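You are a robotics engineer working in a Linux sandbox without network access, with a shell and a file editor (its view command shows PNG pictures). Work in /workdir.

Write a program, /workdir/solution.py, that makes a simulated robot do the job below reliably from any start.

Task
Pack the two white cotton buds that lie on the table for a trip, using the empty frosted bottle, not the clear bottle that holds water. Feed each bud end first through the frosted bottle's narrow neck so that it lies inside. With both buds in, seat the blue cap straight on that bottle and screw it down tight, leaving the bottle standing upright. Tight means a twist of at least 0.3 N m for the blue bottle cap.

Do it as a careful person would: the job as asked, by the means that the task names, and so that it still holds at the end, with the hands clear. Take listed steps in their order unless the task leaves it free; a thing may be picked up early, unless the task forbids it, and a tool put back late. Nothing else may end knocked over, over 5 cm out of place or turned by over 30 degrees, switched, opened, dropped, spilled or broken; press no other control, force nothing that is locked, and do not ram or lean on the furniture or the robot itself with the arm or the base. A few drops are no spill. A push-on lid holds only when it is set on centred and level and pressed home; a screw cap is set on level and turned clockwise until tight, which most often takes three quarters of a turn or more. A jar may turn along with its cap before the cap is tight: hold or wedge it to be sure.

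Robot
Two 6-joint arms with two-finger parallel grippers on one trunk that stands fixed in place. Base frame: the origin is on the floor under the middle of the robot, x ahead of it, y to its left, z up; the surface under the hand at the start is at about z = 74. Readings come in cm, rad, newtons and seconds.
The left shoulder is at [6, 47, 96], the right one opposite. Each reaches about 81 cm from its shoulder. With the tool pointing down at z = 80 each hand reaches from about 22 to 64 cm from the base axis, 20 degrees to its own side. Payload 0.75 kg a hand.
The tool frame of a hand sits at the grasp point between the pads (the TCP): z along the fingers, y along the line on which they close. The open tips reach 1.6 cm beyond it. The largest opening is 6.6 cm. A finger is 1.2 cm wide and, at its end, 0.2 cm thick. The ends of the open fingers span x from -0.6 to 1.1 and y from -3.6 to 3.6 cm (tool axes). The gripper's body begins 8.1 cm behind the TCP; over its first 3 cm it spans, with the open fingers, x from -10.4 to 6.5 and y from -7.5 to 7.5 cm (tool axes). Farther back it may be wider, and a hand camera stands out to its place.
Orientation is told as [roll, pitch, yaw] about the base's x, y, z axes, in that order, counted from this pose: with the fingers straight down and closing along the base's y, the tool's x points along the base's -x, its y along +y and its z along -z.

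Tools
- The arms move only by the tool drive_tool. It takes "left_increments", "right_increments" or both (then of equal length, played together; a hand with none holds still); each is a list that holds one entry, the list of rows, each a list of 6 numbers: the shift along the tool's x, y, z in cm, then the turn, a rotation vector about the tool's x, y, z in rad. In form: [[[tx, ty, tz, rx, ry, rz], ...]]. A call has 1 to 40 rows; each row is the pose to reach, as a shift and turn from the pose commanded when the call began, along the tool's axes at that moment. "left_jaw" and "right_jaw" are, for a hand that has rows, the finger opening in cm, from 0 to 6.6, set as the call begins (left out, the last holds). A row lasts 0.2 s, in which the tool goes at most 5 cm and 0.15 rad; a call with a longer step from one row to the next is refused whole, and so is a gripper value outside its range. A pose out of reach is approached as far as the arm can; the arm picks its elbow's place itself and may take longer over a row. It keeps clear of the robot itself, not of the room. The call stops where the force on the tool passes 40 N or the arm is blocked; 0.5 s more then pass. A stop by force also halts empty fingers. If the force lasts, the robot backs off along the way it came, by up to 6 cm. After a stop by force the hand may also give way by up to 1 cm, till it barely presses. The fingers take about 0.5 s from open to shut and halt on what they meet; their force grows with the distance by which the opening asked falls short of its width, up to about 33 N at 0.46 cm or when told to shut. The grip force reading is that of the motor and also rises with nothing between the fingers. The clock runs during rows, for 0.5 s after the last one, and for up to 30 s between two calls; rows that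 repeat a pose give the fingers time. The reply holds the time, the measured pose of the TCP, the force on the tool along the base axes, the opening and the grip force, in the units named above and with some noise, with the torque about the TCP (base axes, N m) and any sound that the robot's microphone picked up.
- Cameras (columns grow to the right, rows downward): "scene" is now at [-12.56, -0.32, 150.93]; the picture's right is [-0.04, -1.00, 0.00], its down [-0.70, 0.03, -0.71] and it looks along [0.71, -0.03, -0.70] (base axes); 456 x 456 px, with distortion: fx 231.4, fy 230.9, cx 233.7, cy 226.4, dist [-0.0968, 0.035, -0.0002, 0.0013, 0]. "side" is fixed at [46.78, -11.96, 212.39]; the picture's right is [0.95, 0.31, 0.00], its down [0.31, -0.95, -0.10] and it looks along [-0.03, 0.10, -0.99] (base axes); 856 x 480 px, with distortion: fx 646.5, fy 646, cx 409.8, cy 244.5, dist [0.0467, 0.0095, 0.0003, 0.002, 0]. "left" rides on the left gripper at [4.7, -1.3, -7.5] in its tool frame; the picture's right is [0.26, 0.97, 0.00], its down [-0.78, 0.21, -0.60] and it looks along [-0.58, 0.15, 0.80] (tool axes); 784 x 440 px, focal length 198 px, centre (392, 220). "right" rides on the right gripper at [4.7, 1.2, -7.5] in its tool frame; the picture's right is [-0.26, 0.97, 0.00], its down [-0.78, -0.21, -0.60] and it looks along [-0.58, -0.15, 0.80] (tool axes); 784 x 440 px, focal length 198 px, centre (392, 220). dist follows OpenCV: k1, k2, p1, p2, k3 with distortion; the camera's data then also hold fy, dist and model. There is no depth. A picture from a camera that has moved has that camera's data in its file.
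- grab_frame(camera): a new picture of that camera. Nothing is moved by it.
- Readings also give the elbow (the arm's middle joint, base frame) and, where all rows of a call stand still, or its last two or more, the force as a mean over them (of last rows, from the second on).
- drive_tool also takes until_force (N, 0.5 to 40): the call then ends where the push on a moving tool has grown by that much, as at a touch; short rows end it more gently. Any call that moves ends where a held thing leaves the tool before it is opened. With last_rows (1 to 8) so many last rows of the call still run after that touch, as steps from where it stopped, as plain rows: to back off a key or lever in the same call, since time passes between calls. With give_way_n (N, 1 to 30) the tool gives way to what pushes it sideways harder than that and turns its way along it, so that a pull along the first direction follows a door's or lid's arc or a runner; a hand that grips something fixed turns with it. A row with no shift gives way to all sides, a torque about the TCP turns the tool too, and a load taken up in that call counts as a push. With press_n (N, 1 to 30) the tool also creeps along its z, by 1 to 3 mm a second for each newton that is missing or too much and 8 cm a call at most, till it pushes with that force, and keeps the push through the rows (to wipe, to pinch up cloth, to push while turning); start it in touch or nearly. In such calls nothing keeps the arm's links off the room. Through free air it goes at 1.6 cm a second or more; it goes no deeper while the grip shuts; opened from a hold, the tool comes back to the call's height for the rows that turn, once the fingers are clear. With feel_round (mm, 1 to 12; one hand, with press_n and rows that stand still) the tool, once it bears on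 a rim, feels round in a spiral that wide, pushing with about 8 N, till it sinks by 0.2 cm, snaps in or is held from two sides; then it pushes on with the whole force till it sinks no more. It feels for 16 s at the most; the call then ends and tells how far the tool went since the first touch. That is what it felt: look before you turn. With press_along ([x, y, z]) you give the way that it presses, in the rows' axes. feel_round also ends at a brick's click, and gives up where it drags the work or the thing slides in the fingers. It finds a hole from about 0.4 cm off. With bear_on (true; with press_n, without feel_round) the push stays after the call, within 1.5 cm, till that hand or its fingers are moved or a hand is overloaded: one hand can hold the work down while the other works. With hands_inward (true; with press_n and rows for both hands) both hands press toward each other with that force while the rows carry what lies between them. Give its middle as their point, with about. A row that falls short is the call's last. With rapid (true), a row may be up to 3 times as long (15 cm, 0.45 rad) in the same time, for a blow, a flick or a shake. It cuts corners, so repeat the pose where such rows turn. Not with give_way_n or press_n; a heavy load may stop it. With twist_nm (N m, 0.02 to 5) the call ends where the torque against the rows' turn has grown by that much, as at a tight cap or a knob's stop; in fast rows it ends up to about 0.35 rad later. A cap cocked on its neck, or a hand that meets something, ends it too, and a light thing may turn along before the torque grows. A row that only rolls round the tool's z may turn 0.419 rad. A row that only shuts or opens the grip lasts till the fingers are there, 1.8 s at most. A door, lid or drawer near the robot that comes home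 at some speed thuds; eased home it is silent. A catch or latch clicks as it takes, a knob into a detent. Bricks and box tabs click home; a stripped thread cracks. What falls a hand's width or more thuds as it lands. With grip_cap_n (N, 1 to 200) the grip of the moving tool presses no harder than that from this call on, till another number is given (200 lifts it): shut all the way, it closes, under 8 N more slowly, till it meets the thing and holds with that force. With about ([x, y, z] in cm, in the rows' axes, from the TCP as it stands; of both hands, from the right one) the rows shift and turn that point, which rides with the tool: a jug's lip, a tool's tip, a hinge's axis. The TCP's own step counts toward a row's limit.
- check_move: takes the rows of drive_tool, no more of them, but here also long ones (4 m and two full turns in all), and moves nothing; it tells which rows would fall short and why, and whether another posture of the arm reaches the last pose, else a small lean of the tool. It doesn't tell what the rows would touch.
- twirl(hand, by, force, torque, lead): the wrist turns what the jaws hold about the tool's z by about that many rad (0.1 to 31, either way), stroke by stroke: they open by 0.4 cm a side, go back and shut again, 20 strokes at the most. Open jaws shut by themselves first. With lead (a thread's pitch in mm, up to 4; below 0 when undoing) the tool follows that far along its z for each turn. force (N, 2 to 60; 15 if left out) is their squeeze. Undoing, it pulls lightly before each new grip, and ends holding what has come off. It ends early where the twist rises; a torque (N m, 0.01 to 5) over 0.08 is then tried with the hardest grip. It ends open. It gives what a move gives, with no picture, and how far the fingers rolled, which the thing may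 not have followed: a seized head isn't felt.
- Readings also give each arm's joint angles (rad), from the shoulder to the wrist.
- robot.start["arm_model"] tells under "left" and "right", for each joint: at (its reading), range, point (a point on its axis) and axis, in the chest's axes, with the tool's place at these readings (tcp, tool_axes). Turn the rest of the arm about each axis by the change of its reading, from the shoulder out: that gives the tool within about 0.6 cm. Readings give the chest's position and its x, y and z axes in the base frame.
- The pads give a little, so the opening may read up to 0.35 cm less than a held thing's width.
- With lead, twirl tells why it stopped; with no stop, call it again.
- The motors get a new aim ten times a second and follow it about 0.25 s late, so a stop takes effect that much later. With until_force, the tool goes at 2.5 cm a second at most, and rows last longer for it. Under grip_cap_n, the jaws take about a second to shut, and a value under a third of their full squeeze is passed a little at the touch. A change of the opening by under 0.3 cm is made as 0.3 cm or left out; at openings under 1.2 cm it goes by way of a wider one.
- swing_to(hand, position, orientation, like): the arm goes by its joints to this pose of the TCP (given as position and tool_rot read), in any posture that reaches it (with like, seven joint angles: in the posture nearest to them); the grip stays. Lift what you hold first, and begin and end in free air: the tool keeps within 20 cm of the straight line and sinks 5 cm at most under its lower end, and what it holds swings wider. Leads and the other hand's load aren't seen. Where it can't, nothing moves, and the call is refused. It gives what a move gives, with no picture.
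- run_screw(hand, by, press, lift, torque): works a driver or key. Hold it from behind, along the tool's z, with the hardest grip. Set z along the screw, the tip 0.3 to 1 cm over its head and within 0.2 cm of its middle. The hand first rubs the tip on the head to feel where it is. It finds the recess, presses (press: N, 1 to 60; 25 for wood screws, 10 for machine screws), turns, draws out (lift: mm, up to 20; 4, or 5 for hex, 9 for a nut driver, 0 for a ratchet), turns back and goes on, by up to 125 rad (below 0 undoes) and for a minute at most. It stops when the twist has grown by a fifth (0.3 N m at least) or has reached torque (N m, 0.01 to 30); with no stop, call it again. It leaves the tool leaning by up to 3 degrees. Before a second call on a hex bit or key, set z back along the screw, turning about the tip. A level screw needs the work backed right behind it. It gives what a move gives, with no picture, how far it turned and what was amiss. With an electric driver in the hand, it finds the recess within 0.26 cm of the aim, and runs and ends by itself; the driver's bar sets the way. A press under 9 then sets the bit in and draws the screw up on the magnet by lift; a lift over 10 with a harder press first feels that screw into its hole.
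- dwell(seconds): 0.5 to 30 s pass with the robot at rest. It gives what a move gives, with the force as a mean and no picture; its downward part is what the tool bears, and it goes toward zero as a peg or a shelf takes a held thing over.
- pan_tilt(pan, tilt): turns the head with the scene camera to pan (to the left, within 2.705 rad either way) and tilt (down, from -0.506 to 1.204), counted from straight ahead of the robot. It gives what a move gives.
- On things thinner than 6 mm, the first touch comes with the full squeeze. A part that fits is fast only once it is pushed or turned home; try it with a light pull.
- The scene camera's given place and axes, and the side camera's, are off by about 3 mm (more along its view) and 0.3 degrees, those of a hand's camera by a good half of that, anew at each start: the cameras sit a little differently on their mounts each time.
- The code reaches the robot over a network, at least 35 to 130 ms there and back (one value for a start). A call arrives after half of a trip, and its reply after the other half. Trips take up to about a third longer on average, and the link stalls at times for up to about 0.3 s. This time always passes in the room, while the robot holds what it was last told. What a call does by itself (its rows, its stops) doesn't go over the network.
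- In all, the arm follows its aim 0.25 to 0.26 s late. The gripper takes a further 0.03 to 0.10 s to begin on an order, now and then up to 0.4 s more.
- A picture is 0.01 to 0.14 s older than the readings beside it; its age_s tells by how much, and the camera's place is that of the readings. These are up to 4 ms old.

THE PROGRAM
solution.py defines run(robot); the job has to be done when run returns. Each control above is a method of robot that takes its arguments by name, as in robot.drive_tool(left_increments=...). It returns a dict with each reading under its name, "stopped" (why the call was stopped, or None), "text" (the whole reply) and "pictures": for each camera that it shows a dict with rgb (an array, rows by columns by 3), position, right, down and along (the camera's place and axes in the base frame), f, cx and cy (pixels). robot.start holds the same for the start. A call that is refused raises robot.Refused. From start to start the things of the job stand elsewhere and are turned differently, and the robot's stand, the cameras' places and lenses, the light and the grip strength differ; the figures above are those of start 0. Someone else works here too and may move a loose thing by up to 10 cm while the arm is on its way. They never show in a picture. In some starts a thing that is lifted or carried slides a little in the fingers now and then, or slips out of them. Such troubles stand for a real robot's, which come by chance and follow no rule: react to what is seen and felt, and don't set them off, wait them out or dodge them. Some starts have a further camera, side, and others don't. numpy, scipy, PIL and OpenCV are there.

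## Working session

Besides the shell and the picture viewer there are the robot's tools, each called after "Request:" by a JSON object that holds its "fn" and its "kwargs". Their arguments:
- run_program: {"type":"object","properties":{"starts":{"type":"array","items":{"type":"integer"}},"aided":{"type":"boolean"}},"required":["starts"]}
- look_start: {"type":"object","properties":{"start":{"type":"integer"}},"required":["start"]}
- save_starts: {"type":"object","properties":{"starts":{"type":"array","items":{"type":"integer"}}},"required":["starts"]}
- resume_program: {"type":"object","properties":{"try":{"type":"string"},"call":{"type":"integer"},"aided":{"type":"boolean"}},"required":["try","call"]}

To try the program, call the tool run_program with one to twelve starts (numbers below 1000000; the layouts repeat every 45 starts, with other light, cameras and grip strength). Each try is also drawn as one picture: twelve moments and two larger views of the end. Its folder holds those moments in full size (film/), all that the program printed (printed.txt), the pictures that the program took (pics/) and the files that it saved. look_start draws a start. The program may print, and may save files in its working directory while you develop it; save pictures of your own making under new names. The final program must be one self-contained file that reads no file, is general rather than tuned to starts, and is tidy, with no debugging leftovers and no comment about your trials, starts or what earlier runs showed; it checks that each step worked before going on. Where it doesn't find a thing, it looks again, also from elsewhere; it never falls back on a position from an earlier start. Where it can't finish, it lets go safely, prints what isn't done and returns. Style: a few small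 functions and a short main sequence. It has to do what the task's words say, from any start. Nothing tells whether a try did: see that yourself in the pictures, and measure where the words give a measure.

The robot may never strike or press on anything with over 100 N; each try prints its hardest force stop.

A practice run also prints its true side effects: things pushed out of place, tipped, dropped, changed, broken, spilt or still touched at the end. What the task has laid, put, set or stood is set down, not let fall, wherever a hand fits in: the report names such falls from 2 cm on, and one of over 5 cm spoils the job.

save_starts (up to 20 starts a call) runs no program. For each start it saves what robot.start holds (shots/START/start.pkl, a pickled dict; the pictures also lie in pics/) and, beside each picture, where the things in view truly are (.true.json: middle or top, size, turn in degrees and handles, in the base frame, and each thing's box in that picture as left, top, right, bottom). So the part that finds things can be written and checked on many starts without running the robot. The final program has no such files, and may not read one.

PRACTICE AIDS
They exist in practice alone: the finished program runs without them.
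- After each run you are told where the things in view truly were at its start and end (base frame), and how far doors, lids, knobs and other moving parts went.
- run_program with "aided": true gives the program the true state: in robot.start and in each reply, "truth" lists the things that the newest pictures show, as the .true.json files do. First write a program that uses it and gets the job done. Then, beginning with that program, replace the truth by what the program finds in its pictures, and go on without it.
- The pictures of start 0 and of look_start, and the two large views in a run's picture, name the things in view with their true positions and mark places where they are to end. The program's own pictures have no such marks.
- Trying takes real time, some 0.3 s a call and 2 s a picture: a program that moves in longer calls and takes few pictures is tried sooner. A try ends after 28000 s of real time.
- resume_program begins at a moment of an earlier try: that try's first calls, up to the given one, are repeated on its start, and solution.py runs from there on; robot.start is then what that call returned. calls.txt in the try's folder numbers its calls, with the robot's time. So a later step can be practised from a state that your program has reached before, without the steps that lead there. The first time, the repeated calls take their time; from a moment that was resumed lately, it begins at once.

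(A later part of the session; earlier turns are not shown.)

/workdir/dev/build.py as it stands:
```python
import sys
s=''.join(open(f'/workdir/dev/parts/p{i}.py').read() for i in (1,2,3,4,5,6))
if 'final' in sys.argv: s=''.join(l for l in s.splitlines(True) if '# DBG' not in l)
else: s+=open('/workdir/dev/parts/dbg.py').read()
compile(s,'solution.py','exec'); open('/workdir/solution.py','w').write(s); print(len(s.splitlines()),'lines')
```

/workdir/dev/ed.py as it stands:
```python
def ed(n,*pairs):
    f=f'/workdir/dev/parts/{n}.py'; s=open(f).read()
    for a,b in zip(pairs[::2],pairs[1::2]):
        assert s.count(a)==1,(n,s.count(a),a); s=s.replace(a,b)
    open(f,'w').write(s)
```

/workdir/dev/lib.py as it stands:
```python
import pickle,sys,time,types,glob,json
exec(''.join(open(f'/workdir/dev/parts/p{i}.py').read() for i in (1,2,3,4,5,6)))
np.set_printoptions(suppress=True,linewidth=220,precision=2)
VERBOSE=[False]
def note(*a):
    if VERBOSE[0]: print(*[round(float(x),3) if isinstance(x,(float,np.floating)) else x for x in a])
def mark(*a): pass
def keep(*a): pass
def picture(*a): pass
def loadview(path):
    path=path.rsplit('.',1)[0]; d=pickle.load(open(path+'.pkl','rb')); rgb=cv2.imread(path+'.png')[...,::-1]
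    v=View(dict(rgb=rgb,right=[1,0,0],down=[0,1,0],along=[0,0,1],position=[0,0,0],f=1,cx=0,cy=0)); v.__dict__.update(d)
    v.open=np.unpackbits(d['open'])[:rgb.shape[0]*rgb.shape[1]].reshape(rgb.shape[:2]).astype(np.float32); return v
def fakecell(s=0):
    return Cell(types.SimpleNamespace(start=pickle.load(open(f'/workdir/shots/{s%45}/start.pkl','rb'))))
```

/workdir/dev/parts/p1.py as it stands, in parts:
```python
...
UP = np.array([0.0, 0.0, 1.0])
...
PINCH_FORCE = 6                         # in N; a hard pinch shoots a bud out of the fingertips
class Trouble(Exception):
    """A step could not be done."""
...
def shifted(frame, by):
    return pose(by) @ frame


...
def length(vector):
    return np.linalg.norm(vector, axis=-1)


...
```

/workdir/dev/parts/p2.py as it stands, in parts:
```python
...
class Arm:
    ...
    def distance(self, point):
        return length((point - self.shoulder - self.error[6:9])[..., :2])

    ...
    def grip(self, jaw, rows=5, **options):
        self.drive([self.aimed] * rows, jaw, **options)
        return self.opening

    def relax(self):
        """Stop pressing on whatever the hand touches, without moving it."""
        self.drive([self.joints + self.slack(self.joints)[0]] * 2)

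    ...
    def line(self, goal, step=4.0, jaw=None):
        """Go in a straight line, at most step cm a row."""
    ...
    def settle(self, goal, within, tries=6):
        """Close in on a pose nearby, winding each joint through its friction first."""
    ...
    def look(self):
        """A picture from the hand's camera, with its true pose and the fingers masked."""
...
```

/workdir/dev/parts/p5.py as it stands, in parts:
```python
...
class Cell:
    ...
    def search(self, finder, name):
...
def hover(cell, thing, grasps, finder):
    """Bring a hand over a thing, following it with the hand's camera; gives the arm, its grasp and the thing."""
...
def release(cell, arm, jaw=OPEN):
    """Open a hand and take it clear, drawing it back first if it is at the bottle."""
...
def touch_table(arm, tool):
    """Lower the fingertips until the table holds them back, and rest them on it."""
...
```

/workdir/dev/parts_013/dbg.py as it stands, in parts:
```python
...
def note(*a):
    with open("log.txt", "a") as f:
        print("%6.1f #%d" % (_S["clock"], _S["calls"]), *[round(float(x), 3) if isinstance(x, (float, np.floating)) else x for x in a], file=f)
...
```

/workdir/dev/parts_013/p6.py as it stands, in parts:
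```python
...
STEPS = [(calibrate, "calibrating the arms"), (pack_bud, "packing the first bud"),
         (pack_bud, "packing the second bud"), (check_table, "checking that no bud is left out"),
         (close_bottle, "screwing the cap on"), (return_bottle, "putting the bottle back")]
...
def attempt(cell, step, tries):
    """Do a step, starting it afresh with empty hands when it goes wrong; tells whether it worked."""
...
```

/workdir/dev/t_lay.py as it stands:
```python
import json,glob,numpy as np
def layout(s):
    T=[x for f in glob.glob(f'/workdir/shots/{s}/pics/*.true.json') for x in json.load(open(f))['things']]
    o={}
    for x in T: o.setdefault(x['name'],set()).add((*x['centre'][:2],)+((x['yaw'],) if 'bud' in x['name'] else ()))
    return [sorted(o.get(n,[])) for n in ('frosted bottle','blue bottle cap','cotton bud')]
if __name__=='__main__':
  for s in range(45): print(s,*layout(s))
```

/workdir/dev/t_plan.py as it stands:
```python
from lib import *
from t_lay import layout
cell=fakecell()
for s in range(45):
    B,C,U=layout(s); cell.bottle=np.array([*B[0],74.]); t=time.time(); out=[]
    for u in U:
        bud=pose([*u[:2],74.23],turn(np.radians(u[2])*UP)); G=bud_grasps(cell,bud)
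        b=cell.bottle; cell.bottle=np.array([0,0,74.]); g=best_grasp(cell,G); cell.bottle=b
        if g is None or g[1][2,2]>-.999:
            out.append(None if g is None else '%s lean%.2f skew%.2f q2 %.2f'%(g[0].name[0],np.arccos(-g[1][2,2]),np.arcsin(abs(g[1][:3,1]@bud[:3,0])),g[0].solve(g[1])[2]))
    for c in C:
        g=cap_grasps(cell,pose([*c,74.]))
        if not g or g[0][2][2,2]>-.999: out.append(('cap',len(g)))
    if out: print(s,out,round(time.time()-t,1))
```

View /workdir/runs/014_start75/film.png

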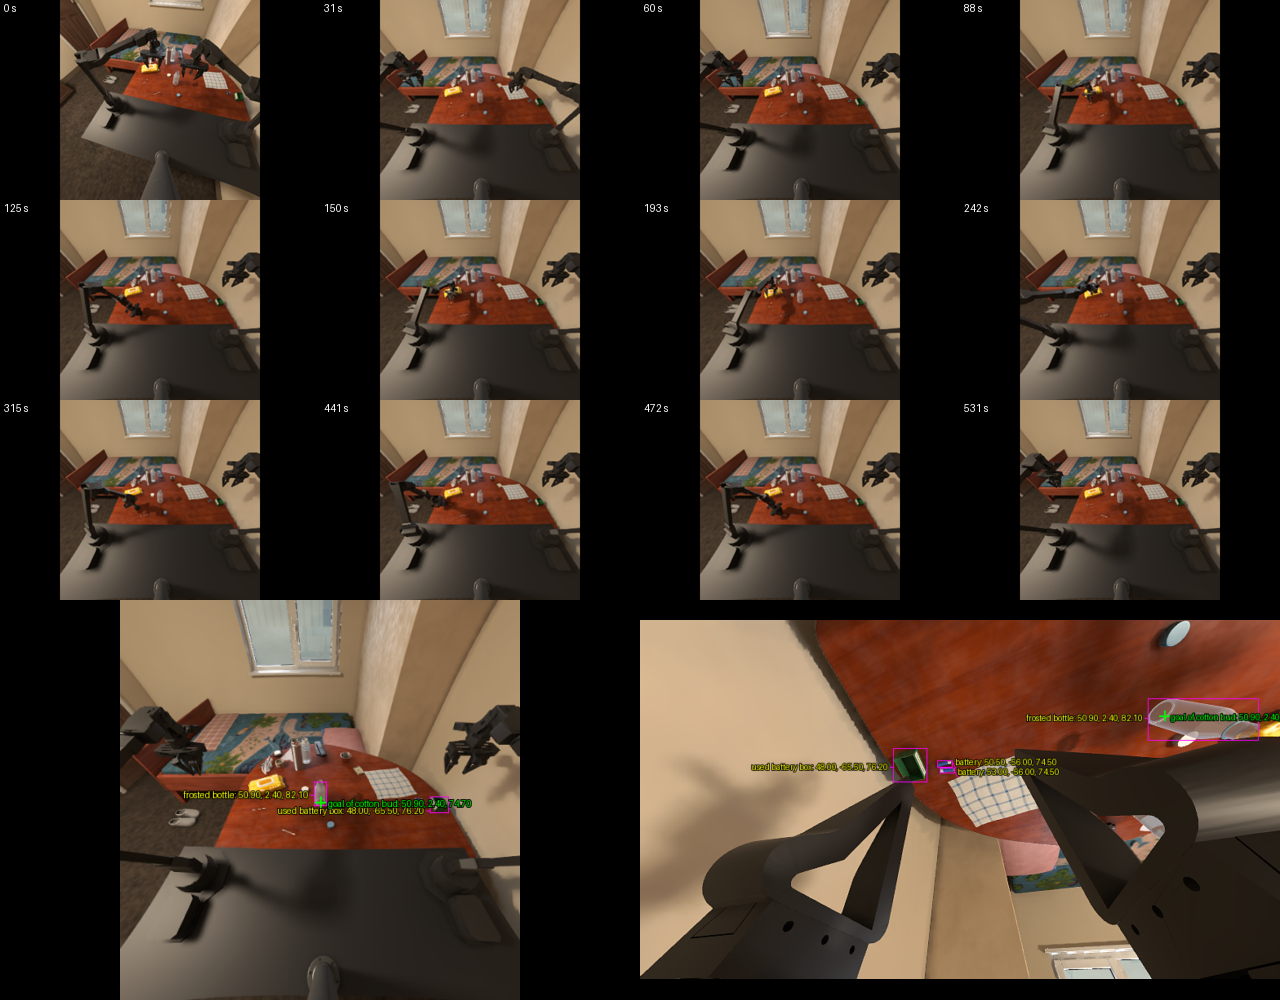

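```bash
cd /workdir/dev; cat > /tmp/e.py <<'EOF'
from ed import ed
ed('p5', """        grasps += [(cost + 0.02 * arm.distance(bud[:3, 3]), arm, tool) for arm in cell.arms]
""", """        if tool[0, 2] > -0.2:       # else the hand would hang low over the things behind the bud
            grasps += [(cost + 0.02 * arm.distance(bud[:3, 3]), arm, tool) for arm in cell.arms]
""",
"""def pick_bud(cell, bud):
""", """def pinch(arm, tool, bud, jaws):
    \"\"\"Come down astride the bud and set these openings in turn, with the fingertips on the table.\"\"\"
    arm.line(shifted(tool, 1.5 * UP), 1.0, 2.2 + 4 * abs(tool[:3, 1] @ bud[:3, 0]))
    arm.settle(shifted(tool, 1.5 * UP), 0.12)
    arm.look()  # DBG
    for jaw in jaws:
        touch_table(arm, tool)
        arm.grip(jaw, 8, grip_cap_n=PINCH_FORCE)


def pick_bud(cell, bud):
""",
"""    arm.line(shifted(tool, 1.5 * UP), 1.0, 2.2 + 4 * abs(tool[:3, 1] @ bud[:3, 0]))
    arm.settle(shifted(tool, 1.5 * UP), 0.12)
    arm.look()  # DBG
    for jaw in (0.9, 0):
        touch_table(arm, tool)
        opening = arm.grip(jaw, 8, grip_cap_n=PINCH_FORCE)
""", """    if abs(tool[:3, 1] @ bud[:3, 0]) > 0.48:        # too much askew to hold well: only turn the bud at first
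        pinch(arm, tool, bud, (0.6, 2.2))
        arm, tool, bud = hover(cell, bud, bud_grasps, nearest)
    pinch(arm, tool, bud, (0.9, 0))
""",
"""    if not 0.15 < opening < 0.7:
        raise Trouble("the fingers did not shut on the bud")
    cell.holding[arm] = tool
""", """    if not 0.15 < arm.opening < 0.7:
        raise Trouble("the fingers did not shut on the bud")
    cell.holding[arm] = shifted(arm.pose, 0.1 * UP)
""",
"""    arm.line(tool, 0.4)
    release(""", """    arm.line(tool, 0.4)
    arm.relax()
    release(""")
ed('p6', """         (close_bottle, "screwing the cap on"), (return_bottle, "putting the bottle back")]
""", """         (close_bottle, "screwing the cap on")]
""",
"""    for i, (step, _) in enumerate(STEPS):
        note("STEP", _)  # DBG
        if not attempt(cell, step, 7):
            print("Not done:", ", ".join(name for _, name in STEPS[i:]))
            return
    print("Both buds are in the bottle and the cap is tight.")
""", """    undone = [name for _, name in itertools.dropwhile(lambda step: attempt(cell, step[0], 7), STEPS)]
    if cell.home is not None and not attempt(cell, return_bottle, 4):
        undone.append("putting the bottle back")
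    print("Not done: " + ", ".join(undone) if undone else "Both buds are in the bottle and the cap is tight.")
""",
"""    for _ in range(tries):
        try:
""", """    for _ in range(tries):
        note("STEP", step.__name__)  # DBG
        try:
""")
ed('p5', "    if cell.home is not None and length(cell.bottle - cell.home) > 15:", "    if length(cell.bottle - cell.home) > 15:")
EOF
PYTHONPATH=. python /tmp/e.py; sed -i 's/STEP packing the first/STEP pack_bud/' lg; cat lc; sed -i 's/STEP screwing/STEP close_bottle/' lc; OMP_NUM_THREADS=1 python t_plan.py; python build.py
```

```text
#!/bin/bash
# lc RUN [pattern] [width]: the cap step's log
sed -n '/STEP screwing/,$p' /workdir/runs/$1/log.txt | sed -e 's/  */ /g' -e 's/bud \[[^]]*\]\( t[0-9]*\)\?//g' -e 's/; the commanded pose[^]]*//' -e 's/  */ /g' | grep -E "${2:-.}" | cut -c1-${3:-200}
0 ['r lean0.20 skew0.00 q2 0.92'] 0.4
1 ['l lean0.50 skew0.00 q2 0.96', 'l lean0.60 skew0.40 q2 0.86'] 0.3
2 ['l lean0.35 skew0.20 q2 1.00', ('cap', 5)] 0.3
7 ['r lean0.20 skew0.00 q2 1.01'] 0.3
16 ['r lean0.50 skew0.00 q2 0.99', 'l lean0.60 skew0.00 q2 0.91'] 0.3
18 ['l lean0.50 skew0.00 q2 0.99'] 0.4
21 [('cap', 8)] 0.4
25 ['l lean0.60 skew0.00 q2 1.05'] 0.3
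1423 lines
```

Request:
{"fn": "run_program", "kwargs": {"starts": [91,151,115,90,132,133,110,92,111,108,97,117], "aided": true}}

```text
start 91: the program ran to its end; ended at 481 s after 288 calls; force stops 0; side effects: none; picture: runs/015_start91/film.png
truly, at the start (base frame, cm): cotton bud middle [54.5, -0.5, 74.2], turned 122.0 degrees; frosted bottle middle [49.0, -9.7, 82.1], turned -31.0 degrees; cotton bud middle [58.2, 8.7, 74.2], turned -145.0 degrees; blue bottle cap middle [53.4, -18.0, 74.8], turned -180.0 degrees
truly, at the end (base frame, cm): cotton bud middle [40.9, -6.5, 77.8], turned 100.0 degrees; frosted bottle middle [40.6, -7.5, 82.1], turned -7.0 degrees; cotton bud middle [39.7, -6.8, 77.9], turned 142.0 degrees; battery middle [50.5, -56.0, 74.5], turned 90.0 degrees; battery middle [53.0, -56.0, 74.5], turned -100.0 degrees; used battery box middle [48.0, -65.5, 76.2], turned -180.0 degrees
truly, parts that move: wipe pack lid turns from 0 (shut) to 150 (open) degrees: -0 at the start, -0 to -0 on the way, -0 at the end
the left arm fell short: stopped in row 4 (left hand): the held thing left the tool
Both buds are in the bottle and the cap is tight.

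start 151: the program ran to its end; ended at 539 s after 303 calls; force stops 0; side effects: none; picture: runs/015_start151/film.png
truly, at the start (base frame, cm): cotton bud middle [54.4, -2.8, 74.2], turned -171.0 degrees; frosted bottle middle [68.6, -17.0, 82.1], turned 150.0 degrees; cotton bud middle [59.1, 4.9, 74.2], turned -5.0 degrees; blue bottle cap middle [54.6, -18.0, 74.8], turned -180.0 degrees
truly, at the end (base frame, cm): cotton bud middle [67.1, -16.7, 78.0], turned -172.0 degrees; frosted bottle middle [68.7, -16.8, 82.1], turned 180.0 degrees; cotton bud middle [69.5, -15.7, 77.9], turned -112.0 degrees; battery middle [50.5, -56.0, 74.5], turned 90.0 degrees; battery middle [53.0, -56.0, 74.5], turned -100.0 degrees; used battery box middle [48.0, -65.5, 76.2], turned -180.0 degrees
truly, parts that move: wipe pack lid turns from 0 (shut) to 150 (open) degrees: -0 at the start, -0 to -0 on the way, -0 at the end; flat remote power key slides from 0 (shut) to 1 (open) mm: -0 at the start, -0 to -0 on the way, -0 at the end; flat remote number three key slides from 0 (shut) to 1 (open) mm: -0 at the start, -0 to -0 on the way, -0 at the end; flat remote number six key slides from 0 (shut) to 1 (open) mm: -0 at the start, -0 to -0 on the way, -0 at the end; flat remote number nine key slides from 0 (shut) to 1 (open) mm: -0 at the start, -0 to -0 on the way, -0 at the end; flat remote brighter key slides from 0 (shut) to 1 (open) mm: -0 at the start, -0 to -0 on the way, -0 at the end
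Both buds are in the bottle and the cap is tight.

start 115: the program ran to its end; ended at 522 s after 308 calls; force stops 0; side effects: none; picture: runs/015_start115/film.png
truly, at the start (base frame, cm): cotton bud middle [61.1, 10.1, 74.2], turned 114.0 degrees; frosted bottle middle [61.0, -10.7, 82.1], turned 139.0 degrees; cotton bud middle [51.6, 21.8, 74.2], turned -72.0 degrees; blue bottle cap middle [53.5, -13.0, 74.8], turned -180.0 degrees
truly, at the end (base frame, cm): cotton bud middle [60.7, -10.9, 77.1], turned -8.0 degrees; frosted bottle middle [60.7, -10.8, 82.1], turned 139.0 degrees; cotton bud middle [61.9, -10.5, 77.9], turned 23.0 degrees; battery middle [50.5, -51.0, 74.5], turned 90.0 degrees; used battery box middle [48.0, -60.5, 76.2], turned -180.0 degrees; battery middle [53.0, -51.0, 74.5], turned -100.0 degrees
truly, parts that move: wipe pack lid turns from 0 (shut) to 150 (open) degrees: -0 at the start, -0 to -0 on the way, -0 at the end
Both buds are in the bottle and the cap is tight.

start 90: the program ran to its end; ended at 1084 s after 589 calls; force stops 0; side effects: none; picture: runs/015_start90/film.png
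truly, at the start (base frame, cm): cotton bud middle [48.7, -3.8, 74.2], turned 92.0 degrees; frosted bottle middle [62.5, -16.5, 82.1], turned -78.0 degrees; cotton bud middle [53.5, 16.1, 74.2], turned 40.0 degrees; blue bottle cap middle [50.8, -18.0, 74.8], turned -180.0 degrees
truly, at the end (base frame, cm): cotton bud middle [62.1, -17.0, 77.2], turned -66.0 degrees; frosted bottle middle [62.4, -16.8, 82.1], turned -73.0 degrees; cotton bud middle [62.6, -16.7, 77.2], turned 131.0 degrees; battery middle [50.5, -56.0, 74.5], turned 90.0 degrees; battery middle [53.0, -56.0, 74.5], turned -100.0 degrees; used battery box middle [48.0, -65.5, 76.2], turned -180.0 degrees
truly, parts that move: wipe pack lid turns from 0 (shut) to 150 (open) degrees: -0 at the start, -0 to -0 on the way, -0 at the end
the fingers did not shut on the bud
the cap did not go onto the neck
the cap did not go onto the neck
the right arm fell short: stopped in row 11 (right hand): the held thing left the tool
Both buds are in the bottle and the cap is tight.

start 132: the program ran to its end; ended at 410 s after 250 calls; force stops 0; side effects: none; picture: runs/015_start132/film.png
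truly, at the start (base frame, cm): cotton bud middle [40.0, -7.3, 74.2], turned -125.0 degrees; frosted bottle middle [31.5, -13.9, 82.1], turned 6.0 degrees; cotton bud middle [25.3, 1.0, 74.2], turned 158.0 degrees; blue bottle cap middle [35.0, -31.2, 74.8], turned -180.0 degrees; battery middle [50.5, -56.0, 74.5], turned 90.0 degrees; battery middle [53.0, -56.0, 74.5], turned -100.0 degrees; wipe pack lid middle [64.5, 36.5, 79.0], turned to -0.0 degrees (shut 0.0, open 150.0); used battery box middle [48.0, -65.5, 76.2], turned -180.0 degrees; wet wipe pack middle [64.5, 36.5, 76.6], turned 112.0 degrees
truly, at the end (base frame, cm): cotton bud middle [40.1, -16.9, 77.8], turned -161.0 degrees; frosted bottle middle [39.3, -17.6, 82.1], turned -2.0 degrees; cotton bud middle [38.6, -18.7, 77.9], turned 61.0 degrees; blue bottle cap middle [39.3, -17.6, 89.9], turned 149.0 degrees; battery middle [50.5, -56.0, 74.5], turned 90.0 degrees; battery middle [53.0, -56.0, 74.5], turned -100.0 degrees; used battery box middle [48.0, -65.5, 76.2], turned -180.0 degrees
truly, parts that move: wipe pack lid turns from 0 (shut) to 150 (open) degrees: -0 at the start, -0 to -0 on the way, -0 at the end
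Both buds are in the bottle and the cap is tight.

start 133: the program ran to its end; ended at 366 s after 227 calls; force stops 0; side effects: none; picture: runs/015_start133/film.png
truly, at the start (base frame, cm): cotton bud middle [27.4, 7.1, 74.2], turned 72.0 degrees; frosted bottle middle [38.0, -14.6, 82.1], turned -100.0 degrees; cotton bud middle [26.3, 17.1, 74.2], turned 0.0 degrees; blue bottle cap middle [26.5, -13.0, 74.8], turned 180.0 degrees; white bottle cap middle [51.5, 2.0, 74.8], turned 180.0 degrees
truly, at the end (base frame, cm): cotton bud middle [36.5, -14.0, 77.8], turned -16.0 degrees; frosted bottle middle [37.6, -13.7, 82.1], turned -84.0 degrees; cotton bud middle [37.6, -13.6, 77.2], turned 3.0 degrees; blue bottle cap middle [37.6, -13.7, 89.9], turned -113.0 degrees; used battery box middle [53.0, -60.5, 76.2], turned 180.0 degrees; battery middle [55.5, -51.0, 74.5], turned 90.0 degrees; battery middle [58.0, -51.0, 74.5], turned -100.0 degrees
truly, parts that move: wipe pack lid turns from 0 (shut) to 150 (open) degrees: -0 at the start, -0 to -0 on the way, -0 at the end
Both buds are in the bottle and the cap is tight.

start 110: the program ran to its end; ended at 475 s after 274 calls; force stops 0; side effects: none; picture: runs/015_start110/film.png
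truly, at the start (base frame, cm): cotton bud middle [47.3, 7.5, 74.2], turned 172.0 degrees; frosted bottle middle [38.7, 5.5, 82.1], turned 6.0 degrees; cotton bud middle [35.3, 22.0, 74.2], turned -18.0 degrees; blue bottle cap middle [40.8, -13.0, 74.8], turned -180.0 degrees
truly, at the end (base frame, cm): cotton bud middle [33.3, -0.9, 77.2], turned -1.0 degrees; frosted bottle middle [33.3, -0.6, 82.1], turned 21.0 degrees; cotton bud middle [34.3, -0.2, 77.8], turned 20.0 degrees; battery middle [50.5, -51.0, 74.5], turned 90.0 degrees; used battery box middle [48.0, -60.5, 76.2], turned -180.0 degrees; battery middle [53.0, -51.0, 74.5], turned -100.0 degrees
truly, parts that move: wipe pack lid turns from 0 (shut) to 150 (open) degrees: -0 at the start, -0 to -0 on the way, -0 at the end
the fingers did not shut on the bud
Both buds are in the bottle and the cap is tight.

start 92: the program ran to its end; ended at 556 s after 320 calls; force stops 0; side effects: none; picture: runs/015_start92/film.png
truly, at the start (base frame, cm): cotton bud middle [42.1, 10.6, 74.2], turned 109.0 degrees; frosted bottle middle [54.3, 4.9, 82.1], turned -162.0 degrees; cotton bud middle [63.4, 27.8, 74.2], turned -83.0 degrees; blue bottle cap middle [49.7, -8.0, 74.8], turned -180.0 degrees
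truly, at the end (base frame, cm): cotton bud middle [53.0, 3.4, 77.9], turned 107.0 degrees; frosted bottle middle [53.7, 4.7, 82.1], turned -156.0 degrees; cotton bud middle [53.6, 4.7, 77.2], turned 88.0 degrees; used battery box middle [48.0, -55.5, 76.2], turned -180.0 degrees; battery middle [50.5, -46.0, 74.5], turned 90.0 degrees; battery middle [53.0, -46.0, 74.5], turned -100.0 degrees
truly, parts that move: wipe pack lid turns from 0 (shut) to 150 (open) degrees: -0 at the start, -0 to -0 on the way, -0 at the end
the fingers did not shut on the bud
Both buds are in the bottle and the cap is tight.

start 111: the program ran to its end; ended at 533 s after 312 calls; force stops 0; side effects: none; picture: runs/015_start111/film.png
truly, at the start (base frame, cm): cotton bud middle [53.7, 15.6, 74.2], turned -88.0 degrees; frosted bottle middle [46.5, 2.4, 82.1], turned 2.0 degrees; cotton bud middle [47.2, 28.6, 74.2], turned -152.0 degrees; blue bottle cap middle [40.0, 1.0, 74.8], turned 180.0 degrees
truly, at the end (base frame, cm): cotton bud middle [45.6, 0.9, 78.0], turned 56.0 degrees; frosted bottle middle [46.2, 2.2, 82.1], turned 2.0 degrees; cotton bud middle [45.3, 3.1, 77.9], turned -72.0 degrees; used battery box middle [53.0, -60.5, 76.2], turned 180.0 degrees; battery middle [55.5, -51.0, 74.5], turned 90.0 degrees; battery middle [58.0, -51.0, 74.5], turned -100.0 degrees
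truly, parts that move: wipe pack lid turns from 0 (shut) to 150 (open) degrees: -0 at the start, -0 to -0 on the way, -0 at the end
the fingers did not shut on the bud
Both buds are in the bottle and the cap is tight.

start 108: the program ran to its end; ended at 474 s after 271 calls; force stops 0; side effects: none; picture: runs/015_start108/film.png
truly, at the start (base frame, cm): cotton bud middle [49.3, -5.1, 74.2], turned 120.0 degrees; frosted bottle middle [63.3, -6.6, 82.1], turned -168.0 degrees; cotton bud middle [40.0, 10.5, 74.2], turned 124.0 degrees; blue bottle cap middle [50.2, -18.0, 74.8], turned 180.0 degrees
truly, at the end (base frame, cm): cotton bud middle [63.2, -5.9, 77.7], turned 115.0 degrees; frosted bottle middle [63.5, -6.6, 82.1], turned -156.0 degrees; cotton bud middle [63.6, -5.3, 77.9], turned -96.0 degrees; battery middle [55.5, -56.0, 74.5], turned 90.0 degrees; used battery box middle [53.0, -65.5, 76.2], turned 180.0 degrees
truly, parts that move: wipe pack lid turns from 0 (shut) to 150 (open) degrees: -0 at the start, -0 to -0 on the way, -0 at the end
Both buds are in the bottle and the cap is tight.

start 97: the program ran to its end; ended at 462 s after 270 calls; force stops 0; side effects: none; picture: runs/015_start97/film.png
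truly, at the start (base frame, cm): cotton bud middle [48.2, -2.4, 74.2], turned -111.0 degrees; frosted bottle middle [48.8, -16.6, 82.1], turned 141.0 degrees; cotton bud middle [35.9, 11.9, 74.2], turned -59.0 degrees; blue bottle cap middle [35.0, -26.0, 74.8], turned -180.0 degrees
truly, at the end (base frame, cm): cotton bud middle [48.4, -17.2, 77.1], turned -109.0 degrees; frosted bottle middle [48.4, -17.2, 82.1], turned 161.0 degrees; cotton bud middle [48.7, -18.5, 77.9], turned -84.0 degrees; blue bottle cap middle [48.4, -17.2, 89.9], turned 58.0 degrees; battery middle [50.5, -51.0, 74.5], turned 90.0 degrees; used battery box middle [48.0, -60.5, 76.2], turned -180.0 degrees; battery middle [53.0, -51.0, 74.5], turned -100.0 degrees
truly, parts that move: wipe pack lid turns from 0 (shut) to 150 (open) degrees: -0 at the start, -0 to -0 on the way, -0 at the end
Both buds are in the bottle and the cap is tight.

start 117: the program ran to its end; ended at 465 s after 272 calls; force stops 0; side effects: none; picture: runs/015_start117/film.png
truly, at the start (base frame, cm): cotton bud middle [42.9, 7.9, 74.2], turned 117.0 degrees; frosted bottle middle [26.0, -3.5, 82.1], turned -86.0 degrees; cotton bud middle [30.7, 20.6, 74.2], turned 51.0 degrees; blue bottle cap middle [29.9, -13.0, 74.8], turned 180.0 degrees; white bottle cap middle [54.9, 2.0, 74.8], turned 180.0 degrees
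truly, at the end (base frame, cm): cotton bud middle [26.7, -5.1, 78.0], turned 111.0 degrees; frosted bottle middle [26.3, -3.6, 82.1], turned -72.0 degrees; cotton bud middle [25.5, -4.7, 77.9], turned 56.0 degrees; battery middle [50.5, -51.0, 74.5], turned 90.0 degrees; used battery box middle [48.0, -60.5, 76.2], turned 180.0 degrees; battery middle [53.0, -51.0, 74.5], turned -100.0 degrees
truly, parts that move: wipe pack lid turns from 0 (shut) to 150 (open) degrees: -0 at the start, -0 to -0 on the way, -0 at the end
Both buds are in the bottle and the cap is tight.
```

```bash
cd /workdir/dev; cat > t_end.py <<'EOF'
import sys,glob,re
for r in sorted(glob.glob('/workdir/runs/'+sys.argv[1])):
    L=open(r+'/log.txt').read().split('\n')
    caps=[re.search(r' cap (\[[^]]*\]( t\d+)? y\S+)',l) for l in L]; caps=[c.group(1) for c in caps if c]
    f=lambda k:[l.split(k)[1].strip() for l in L if k in l]
    print(r.split('_')[-1],caps[-1:] ,'| on',f('cap on?')[-1:],'| strokes',[s.split('[')[0] for s in f(' stroke ')],'| down',[s.split()[0] for s in f(' down ')],'| held',f('held cap'))
EOF
python t_end.py '015_*' | sed "s/'//g" | cut -c1-330
```

```text
start108 [[34.6, -14.6, 89.9] y70.0] | on [0.374 14.469 0.992] | strokes [True 15.223 2.19 ] | down [0.15] | held [[-0.16  0.1   0.  ] 0.632]
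start110 [[33.3, -0.6, 89.9] y138.0] | on [0.384 14.436 0.992] | strokes [True 15.057 2.203 ] | down [0.15, 0.3, 0.45] | held [[ 0.05  0.06 -0.  ] 0.611]
start111 [[45.9, -13.4, 89.9] y30.0] | on [0.42 15.129 0.917] | strokes [True 14.715 2.08 ] | down [0.15, 0.3] | held [[-0.16 -0.13  0.  ] 0.565]
start115 [[38.1, -4.7, 89.9] y81.0] | on [0.387 14.915 0.958] | strokes [True 15.117 2.204 ] | down [0.15] | held [[ 0.15 -0.06  0.  ] 0.582]
start117 [[45.7, -13.8, 89.9] y43.0] | on [0.396 15.042 0.983] | strokes [True 14.921 2.147 ] | down [0.15] | held [[-0.11  0.02  0.  ] 0.566]
start132 [[39.3, -17.6, 89.9] y149.0] | on [0.376 14.426 0.984] | strokes [True 14.899 2.121 ] | down [0.15] | held [[0.06 0.11 0.  ] 0.594]
start133 [[37.6, -13.7, 89.9] y-113.0] | on [0.368 14.853 0.966] | strokes [True 15.136 2.234 ] | down [0.15] | held [[ 0.12 -0.01 -0.  ] 0.62]
start151 [[36.9, -3.2, 89.9] y89.0] | on [0.446 14.939 0.939] | strokes [True 14.878 2.149 ] | down [0.15] | held [[-0.02 -0.1   0.  ] 0.593]
start90 [[33.3, -4.5, 89.9] y118.0] | on [0.499 15.101 0.86] | strokes [True 15.094 2.161 ] | down [0.15, 0.3, 0.45, 0.6, 0.15, 0.3, 0.45, 0.6, 0.15, 0.3, 0.45, 0.6, 0.15, 0.3, 0.45, 0.6, 0.15, 0.3, 0.45, 0.6, 0.15, 0.3, 0.45, 0.6, 0.15, 0.3, 0.45, 0.6] | held [[-0.46  0.04  0.  ] 0.528, [-0.44  0.06 -0.  ] 0.575, [-0.4   0.05  
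start91 [[40.6, -7.5, 89.9] y77.0] | on [0.485 15.114 0.95] | strokes [True 15.153 2.124 ] | down [0.15, 0.3] | held [[ 0.1  -0.01 -0.  ] 0.533]
start92 [[34.3, -3.1, 89.9] y66.0] | on [0.377 14.449 0.983] | strokes [True 14.926 2.117 ] | down [0.15] | held [[-0.05 -0.06 -0.  ] 0.632]
start97 [[48.4, -17.2, 89.9] y58.0] | on [0.501 14.968 0.959] | strokes [True 15.175 2.121 ] | down [0.15, 0.3, 0.45] | held [[-0.17 -0.09 -0.  ] 0.566]
```

```bash
cd /workdir/dev; ./lc 015_start90 'view.*right|held cap|ring|down|pressed|TROUBLE|cap grip|STEP|hover|stroke' 170 | head -120
```

```text
 321.5 #188 STEP close_bottle
 327.3 #192 view 047_right cap [50.8, -18.0, 74.8] y-180.0 bottle [33.7, -5.1, 82.1] y-50.0
 337.6 #199 view 050_right cap [50.8, -18.0, 74.8] y-180.0 bottle [33.7, -5.1, 82.1] y-50.0
 337.6 #199 hover right 0.521 0.0 [ 50.99 -17.95 75.95] [ 0. 0. -1.] [ 0.55 0.87 1.21 0.06 1.04 -0.03]
 347.8 #207 view 051_right cap [50.8, -18.0, 74.8] y-180.0 bottle [33.7, -5.1, 82.1] y-50.0
 354.3 #210 cap grip 3.46 29.6 [0.2 0.1 0. ]
 399.6 #232 view 055_right cap [29.2, -3.6, 94.8] t1 y-30.0 bottle [33.7, -5.3, 82.2] y-51.0
 399.6 #232 ring [34.07 -5.26 74. ] 0.05 [34.04 -5.27 74. ] 0.681
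 399.6 #232 held cap [-0.46 0.04 0. ] 0.528
 405.2 #236 view 056_right cap [33.4, -5.4, 91.3] t1 y-30.0 bottle [33.8, -5.3, 82.2] y-51.0
 405.2 #236 ring under [-0.11 0.02 0. ] 0.34
 414.8 #244 view 057_right cap [33.3, -5.3, 91.3] t1 y-30.0 bottle [33.8, -5.4, 82.2] y-51.0
 414.8 #244 ring under [ 0.05 -0.04 0. ] 0.394
 417.7 #245 down 0.15 [0.11 0.26 0.39] [5.6, 10.5, 19.4]
 421.9 #246 down 0.3 [0.11 0.21 0.42] [5.7, 6.9, 7.7]
 426.0 #247 down 0.45 [0.11 0.15 0.42] [12.2, 14.4, 7.3]
 430.2 #248 down 0.6 [0.22 0.21 0.44] [10.3, 14.8, 8.3]
 437.9 #250 pressed [0.1 0.04 0.42] [2.4, 1.3, 9.2]
 439.0 #252 view 058_right cap [33.5, -5.3, 91.1] t3 y4.0 bottle [34.1, -5.2, 82.2] t1 y-50.0
 444.7 #256 view 059_right cap [29.2, -4.1, 95.5] t2 y-30.0 bottle [34.0, -5.2, 82.1] y-51.0
 444.7 #256 ring [34.39 -5.13 74. ] 0.07 [34.37 -5.11 74. ] 0.956
 444.7 #256 held cap [-0.44 0.06 -0. ] 0.575
 459.1 #266 view 060_right cap [33.7, -5.2, 91.3] t1 y-30.0 bottle [33.9, -5.3, 82.1] y-51.0
 459.1 #266 ring under [-0.23 -0.06 0. ] 0.287
 470.1 #275 view 061_right cap [33.5, -5.3, 91.7] t2 y-30.0 bottle [33.9, -5.3, 82.1] y-51.0
 470.1 #275 ring under [-0.05 -0.02 0. ] 0.404
 473.6 #276 down 0.15 [0.06 0.12 0.43] [5.4, 6.6, 8.7]
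 477.8 #277 down 0.3 [ 0.11 -0.03 0.53] [9.2, 13.1, 2.5]
 481.9 #278 down 0.45 [0.01 0.12 0.49] [11.6, 16.4, 1.0]
 486.1 #279 down 0.6 [0.03 0.07 0.5 ] [13.6, 17.4, 0.4]
 493.9 #281 pressed [-0.17 0.37 0.55] [5.3, 10.2, 12.3]
 494.9 #283 view 062_right cap [33.3, -4.8, 91.2] t3 y4.0 bottle [34.1, -5.2, 82.2] t2 y-50.0
 500.6 #287 view 063_right cap [29.4, -3.8, 95.7] t2 y-30.0 bottle [34.0, -5.3, 82.2] t1 y-51.0
 500.6 #287 ring [34.41 -5.11 74. ] 0.052 [34.45 -5.1 74. ] 0.681
 500.6 #287 held cap [-0.4 0.05 0. ] 0.538
 509.8 #294 view 064_right cap [33.9, -5.2, 91.1] t2 y-30.0 bottle [33.9, -5.3, 82.2] y-51.0
 509.8 #294 ring under [-0.28 -0.09 0. ] 0.33
 520.8 #303 view 065_right cap [33.6, -5.3, 91.1] t2 y-30.0 bottle [33.8, -5.3, 82.1] y-51.0
 520.8 #303 ring under [-0.09 -0.05 0. ] 0.355
 523.6 #304 down 0.15 [0.24 0.2 0.65] [7.0, 9.4, 19.6]
 527.8 #305 down 0.3 [0.1 0.12 0.68] [11.0, 14.1, 11.4]
 532.0 #306 down 0.45 [0.14 0.16 0.69] [9.2, 12.9, 7.6]
 536.2 #307 down 0.6 [0.18 0.13 0.67] [10.0, 14.9, 9.2]
 543.9 #309 pressed [-0.08 0.08 0.74] [4.0, 4.9, 9.4]
 545.0 #311 view 066_right cap [33.4, -5.2, 91.2] t4 y4.0 bottle [34.2, -5.0, 82.2] t2 y-52.0
 547.3 #312 TROUBLE the cap did not go onto the neck 
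 547.3 #312 STEP let_go
 585.2 #326 STEP close_bottle
 590.4 #330 view 068_right cap [51.1, -18.0, 74.8] y-174.0 bottle [33.9, -5.2, 82.1] y-52.0
 600.8 #337 view 071_right cap [51.1, -18.0, 74.8] y-174.0 bottle [33.9, -5.2, 82.1] y-52.0
 600.8 #337 hover right 0.461 0.0 [ 51.24 -17.91 75.95] [ 0. 0. -1.] [ 0.55 0.88 1.2 0.06 1.05 -0.03]
 612.2 #346 view 072_right cap [51.1, -18.0, 74.8] y-174.0 bottle [33.9, -5.2, 82.1] y-52.0
 625.5 #354 cap grip 3.43 30.9 [-0.03 0.06 0.22]
 666.2 #373 view 076_right cap [29.2, -3.6, 94.5] y-30.0 bottle [33.9, -5.3, 82.1] y-54.0
 666.2 #373 ring [34.19 -5.23 74. ] 0.05 [34.17 -5.24 74. ] 0.593
 666.2 #373 held cap [-0.3 0.07 0. ] 0.5
 671.8 #377 view 077_right cap [33.5, -5.3, 91.1] y-30.0 bottle [33.9, -5.3, 82.1] y-54.0
 671.8 #377 ring under [-0.13 0.03 0. ] 0.366
 682.8 #386 view 078_right cap [33.3, -5.2, 91.1] y-30.0 bottle [33.9, -5.4, 82.1] y-54.0
 682.8 #386 ring under [ 0.13 -0.06 0. ] 0.468
 685.6 #387 down 0.15 [0.03 0.29 0.6 ] [5.2, 9.5, 21.0]
 689.8 #388 down 0.3 [0.12 0.14 0.61] [10.2, 14.3, 11.9]
 694.1 #389 down 0.45 [0.19 0.03 0.62] [11.7, 14.3, 8.7]
 698.3 #390 down 0.6 [0.29 0.11 0.63] [10.8, 13.5, 10.1]
 706.0 #392 pressed [ 0.31 -0.11 0.64] [5.8, 5.3, 10.9]
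 707.1 #394 view 079_right cap [33.7, -5.4, 91.1] t2 y4.0 bottle [34.3, -5.1, 82.2] t1 y-55.0
 712.8 #398 view 080_right cap [29.0, -3.9, 95.3] y-30.0 bottle [34.2, -5.2, 82.2] t1 y-55.0
 712.8 #398 ring [34.66 -4.94 74. ] 0.07 [34.69 -4.97 74. ] 0.758
 712.8 #398 held cap [-0.28 0.05 0. ] 0.491
 720.7 #403 view 081_right cap [34.0, -5.1, 91.1] y-30.0 bottle [34.1, -5.2, 82.2] t1 y-55.0
 720.7 #403 ring under [-0.25 -0.11 0. ] 0.287
 730.3 #411 view 082_right cap [33.8, -5.2, 91.1] y-30.0 bottle [34.1, -5.3, 82.2] t1 y-55.0
 730.3 #411 ring under [-0.09 -0. 0. ] 0.34
 733.2 #412 down 0.15 [0.28 0.05 0.63] [9.6, 12.4, 12.6]
 737.4 #413 down 0.3 [0.15 0.04 0.67] [8.4, 11.1, 1.1]
 741.6 #414 down 0.45 [0.17 0.13 0.68] [14.1, 17.3, 1.8]
 745.7 #415 down 0.6 [0.15 0.12 0.68] [13.6, 18.5, 2.6]
 753.5 #417 pressed [-0.12 0.31 0.74] [1.3, 2.6, 5.1]
 754.5 #419 view 083_right cap [33.6, -4.9, 91.2] t2 y4.0 bottle [34.3, -5.2, 82.2] t2 y-54.0
 760.2 #423 view 084_right cap [29.5, -3.8, 95.2] t1 y-30.0 bottle [34.1, -5.2, 82.2] t1 y-55.0
 760.2 #423 ring [34.59 -5.08 74. ] 0.062 [34.6 -5.06 74. ] 0.813
 760.2 #423 held cap [-0.25 0.07 0. ] 0.481
 767.8 #428 view 085_right cap [33.9, -5.2, 91.1] y-30.0 bottle [34.1, -5.2, 82.2] t1 y-55.0
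 767.8 #428 ring under [-0.29 -0. 0. ] 0.33
 778.8 #437 view 086_right cap [33.7, -5.1, 91.1] y-30.0 bottle [34.0, -5.3, 82.2] t1 y-55.0
 778.8 #437 ring under [ 0.02 -0.08 0. ] 0.404
 781.6 #438 down 0.15 [0.13 0.18 0.63] [7.9, 12.1, 14.6]
 785.8 #439 down 0.3 [ 0.28 -0.06 0.32] [9.4, 12.1, 0.0]
 790.0 #440 down 0.45 [ 0.23 -0.07 0.29] [15.1, 18.7, 0.5]
 794.1 #441 down 0.6 [0.3 0.06 0.35] [14.2, 18.8, 1.0]
 802.4 #443 pressed [ 0.06 0.72 -0.38] [1.3, 5.3, 7.2]
 803.5 #445 view 087_right cap [33.7, -4.6, 90.1] y-2.0 bottle [33.7, -4.6, 82.1] y-39.0
 805.7 #446 TROUBLE the cap did not go onto the neck 
 805.7 #446 STEP let_go
 843.7 #460 STEP close_bottle
 848.9 #464 view 089_right cap [51.4, -17.9, 74.8] y-175.0 bottle [33.4, -4.5, 82.1] y-40.0
 859.3 #471 view 092_right cap [51.4, -17.9, 74.8] y-175.0 bottle [33.4, -4.5, 82.1] y-40.0
 859.3 #471 hover right 0.485 0.0 [ 51.56 -17.85 75.95] [ 0. 0. -1.] [ 0.55 0.89 1.18 0.06 1.06 -0.03]
 865.4 #476 view 093_right cap [51.4, -17.9, 74.8] y-175.0 bottle [33.4, -4.5, 82.1] y-40.0
 870.4 #478 cap grip 3.43 30.1 [-0.04 -0. 0.01]
 879.4 #481 TROUBLE the right arm fell short: stopped in row 11 (right hand): the held thing left the tool 
 879.4 #481 STEP let_go
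 884.5 #484 STEP close_bottle
 889.9 #488 view 095_right cap [41.6, -18.6, 74.8] y-132.0 bottle [33.4, -4.5, 82.1] y-40.0
 900.2 #495 view 098_right cap [41.6, -18.6, 74.8] y-132.0 bottle [33.4, -4.5, 82.1] y-40.0
 900.2 #495 hover right 0.386 0.0 [ 41.77 -18.46 75.95] [ 0. 0. -1.] [ 0.66 0.65 1.66 0.06 0.81 -0.03]
 905.0 #499 view 099_right cap [41.6, -18.6, 74.8] y-132.0 bottle [33.4, -4.5, 82.1] y-40.0
 909.9 #501 cap grip 3.43 29.5 [ 0.02 0.04 -0.02]
 953.0 #522 view 103_right cap [28.8, -3.0, 95.1] y7.0 bottle [33.4, -4.6, 82.1] y-40.0
 953.0 #522 ring [33.67 -4.58 74. ] 0.051 [33.66 -4.59 74. ] 0.604
 953.0 #522 held cap [-0.11 0.04 0. ] 0.5
 959.9 #527 view 104_right cap [33.2, -4.7, 91.5] y7.0 bottle [33.4, -4.7, 82.1] y-40.0
 959.9 #527 ring under [-0.07 0.02 0. ] 0.383
 970.9 #536 view 105_right cap [33.1, -4.9, 91.5] t1 y7.0 bottle [33.4, -4.7, 82.1] y-40.0
 970.9 #536 ring under [ 0.01 -0.04 0. ] 0.441
 973.5 #537 down 0.15 [0.23 0.1 0.09] [7.3, 11.7, 17.9]
 977.7 #538 down 0.3 [0.15 0.02 0.09] [7.2, 9.7, 4.2]
 981.9 #539 down 0.45 [0.14 0.02 0.09] [12.2, 15.3, 5.2]
 986.0 #540 down 0.6 [ 0.05 0.05 -0.46] [11.9, 16.0, 0.3]
 989.7 #541 pressed [ 0.15 0.18 -0.86] [-1.9, -4.7, 7.3]
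```

```bash
cd /workdir/dev; ./lg 015_start91 'hover|pinched|held|TROUBLE|on table|miss|view.*(left|right)' 190 | head -50
```

```text
 64.1 #49 view 018_right cap [53.4, -18.0, 74.8] y-180.0 bud [54.5, -0.5] bud [58.2, 8.7] bottle [49.0, -9.7, 82.1] y-31.0
 115.1 #73 view 022_left cap [53.4, -18.0, 74.8] y-180.0 bud [54.5, -0.5] bud [58.2, 8.7] bottle [41.0, -8.9, 82.1] y-25.0
 115.1 #73 hover left 0.375 0.02 [52.64 1.62 75.25] [ 0.3 -0.48 -0.83] [0.7 1.02 1.06 0.4 0.53 2.6 ]
 120.1 #77 view 023_left cap [53.4, -18.0, 74.8] y-180.0 bud [54.5, -0.5] bud [58.2, 8.7] bottle [41.0, -8.9, 82.1] y-25.0
 122.4 #78 on table [-0.1 0.02 0.16] [-15.0, 12.7, 6.5]
 124.0 #79 on table [ 0.09 -0.06 0.16] [-19.9, 15.6, 10.6]
 129.8 #82 on table [ 0.1 -0.1 0.16] [-10.4, 6.1, 7.9]
 133.6 #84 pinched [ 0.08 -0.14 0.18] 0.44 8.6
 137.0 #87 view 024_left cap [53.4, -18.0, 74.8] y-180.0 bud [54.3, -0.3, 77.6] t35 bud [58.2, 8.7] bottle [41.0, -8.9, 82.1] y-25.0
 137.0 #87 held? 1.094 [-0.01] [0.04] 5.05 [4.58 0.01 4.36] [ 0.83 -0. 0.56]
 154.1 #93 view 025_right cap [53.4, -18.0, 74.8] y-180.0 bud [37.5, -4.2, 96.4] t91 bud [58.2, 8.7] bottle [41.0, -8.9, 82.1] y-25.0
 160.8 #98 view 026_right cap [53.4, -18.0, 74.8] y-180.0 bud [41.0, -9.3, 96.2] t91 bud [58.2, 8.7] bottle [41.0, -8.9, 82.1] y-25.0
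 160.8 #98 held? 1.108 [0.02] [-0.31] 3.15 [ 3.29 -0. 3.81] [0.83 0. 0.56]
 160.8 #98 miss [ 0.08 -0.36 18.81] [ 0. 0. -1.]
 165.7 #101 view 027_right cap [53.4, -18.0, 74.8] y-180.0 bud [40.9, -9.2, 89.9] t91 bud [58.2, 8.7] bottle [41.0, -8.9, 82.1] y-25.0
 168.9 #104 view 028_right cap [53.4, -18.0, 74.8] y-180.0 bud [41.5, -10.2, 78.0] t76 bud [58.2, 8.7] bottle [41.0, -8.9, 82.1] y-25.0
 182.2 #113 view 031_left bud [41.5, -10.2, 78.0] t76 bud [58.2, 8.7] bottle [41.0, -8.9, 82.1] y-25.0
 185.4 #116 view 032_left bud [41.5, -10.2, 78.0] t76 bud [58.2, 8.7] bottle [41.0, -8.9, 82.1] y-25.0
 188.7 #119 view 033_left cap [53.4, -18.0, 74.8] y-180.0 bud [41.5, -10.2, 78.0] t76 bud [58.2, 8.7] bottle [41.0, -8.9, 82.1] y-25.0
 205.2 #125 view 034_left cap [53.4, -18.0, 74.8] y-180.0 bud [41.5, -10.2, 78.0] t76 bud [58.2, 8.7] bottle [41.0, -8.9, 82.1] y-25.0
 205.2 #125 hover left 0.26 0.0 [55.47 7.54 75.25] [ 0.56 0.01 -0.83] [ 0.78 1.05 1. -0.6 0.78 -1.91]
 210.3 #129 view 035_left cap [53.4, -18.0, 74.8] y-180.0 bud [41.5, -10.2, 78.0] t76 bud [58.2, 8.7] bottle [41.0, -8.9, 82.1] y-25.0
 212.6 #130 on table [-0. -0.01 0.26] [-12.0, 11.1, 5.5]
 214.1 #131 on table [0.03 0. 0.18] [-17.2, 18.1, 8.5]
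 221.4 #134 >> drive_tool stopped in row 4 (left hand): the held thing left the tool
 221.4 #134 TROUBLE the left arm fell short: stopped in row 4 (left hand): the held thing left the tool 
 234.5 #143 view 038_left bud [41.5, -10.2, 78.0] t76 bud [58.5, 7.8] t60 bottle [41.0, -8.9, 82.1] y-25.0
 237.6 #146 view 039_left bud [41.5, -10.2, 78.0] t76 bud [58.5, 7.8] t60 bottle [41.0, -8.9, 82.1] y-25.0
 253.3 #151 view 040_left cap [53.4, -18.0, 74.8] y-180.0 bud [41.5, -10.2, 78.0] t76 bud [58.5, 7.8] t60 bottle [41.0, -8.9, 82.1] y-25.0
 253.3 #151 hover left 0.093 0.007 [55.47 7.49 75.25] [ 0.56 0.05 -0.83] [ 0.79 1.08 0.95 -0.6 0.85 -1.85]
 257.1 #154 view 041_left cap [53.4, -18.0, 74.8] y-180.0 bud [41.5, -10.2, 78.0] t76 bud [58.5, 7.8] t60 bottle [41.0, -8.9, 82.1] y-25.0
 259.1 #155 on table [-0.02 0.05 0.19] [-16.6, 14.8, 5.5]
 260.7 #156 on table [ 0.06 -0.07 0.2 ] [-13.2, 12.4, 8.3]
 265.8 #159 on table [ 0.07 -0.1 0.19] [-11.9, 11.4, 10.3]
 269.1 #161 pinched [ 0.07 -0.1 0.21] 0.41 10.4
 272.6 #164 view 042_left cap [53.4, -18.0, 74.8] y-180.0 bud [41.5, -10.2, 78.0] t76 bud [58.3, 7.7, 77.6] t60 bottle [41.0, -8.9, 82.1] y-25.0
 272.6 #164 held? 0.922 [-0.01] [0.07] 5.05 [4.62 0.07 4.39] [0.83 0.01 0.56]
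 289.2 #171 view 043_right cap [53.4, -18.0, 74.8] y-180.0 bud [41.5, -10.2, 78.0] t76 bud [37.6, -4.1, 96.7] t90 bottle [41.0, -8.9, 82.1] y-25.0
 294.6 #175 view 044_right cap [53.4, -18.0, 74.8] y-180.0 bud [41.5, -10.2, 78.0] t76 bud [41.0, -9.3, 96.5] t90 bottle [41.0, -8.9, 82.1] y-25.0
 294.6 #175 held? 0.53 [-0.1] [0.03] 6.8 [ 4.28 -0. 4.76] [0.76 0. 0.64]
 294.6 #175 miss [ 0.24 -0.52 18.86] [ 0.05 -0.09 -0.99]
 305.9 #184 view 045_right cap [53.4, -18.0, 74.8] y-180.0 bud [41.5, -10.2, 78.0] t76 bud [41.2, -8.8, 96.4] t85 bottle [41.0, -8.9, 82.1] y-25.0
 305.9 #184 held? 0.714 [0.13] [-0.41] 4.45 [4.52 0. 4.5 ] [0.85 0. 0.53]
 305.9 #184 miss [ 0.11 0.61 18.75] [-0.08 0.13 -0.99]
 310.3 #188 view 046_right cap [53.4, -18.0, 74.8] y-180.0 bud [41.5, -10.2, 78.0] t76 bud [40.8, -8.9, 96.6] t93 bottle [41.0, -8.9, 82.1] y-25.0
 310.3 #188 held? 0.782 [-0.02] [-0.31] 4.35 [ 4.39 -0. 4.54] [0.83 0. 0.56]
 310.3 #188 miss [ 0.01 -0.12 18.92] [ 0.02 -0.04 -1. ]
 315.1 #191 view 047_right cap [53.4, -18.0, 74.8] y-180.0 bud [41.5, -10.2, 78.0] t76 bud [40.9, -9.1, 90.2] t93 bottle [41.0, -8.9, 82.1] y-25.0
 318.3 #194 view 048_right cap [53.4, -18.0, 74.8] y-180.0 bud [41.5, -10.2, 78.0] t76 bud [39.8, -8.4, 77.9] t101 bottle [41.0, -8.9, 82.1] y-25.0
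 333.5 #203 view 051_right cap [53.4, -18.0, 74.8] y-180.0 bud [41.5, -10.2, 78.0] t76 bud [39.8, -8.4, 77.9] t101 bottle [41.0, -8.9, 82.1] y-25.0
```

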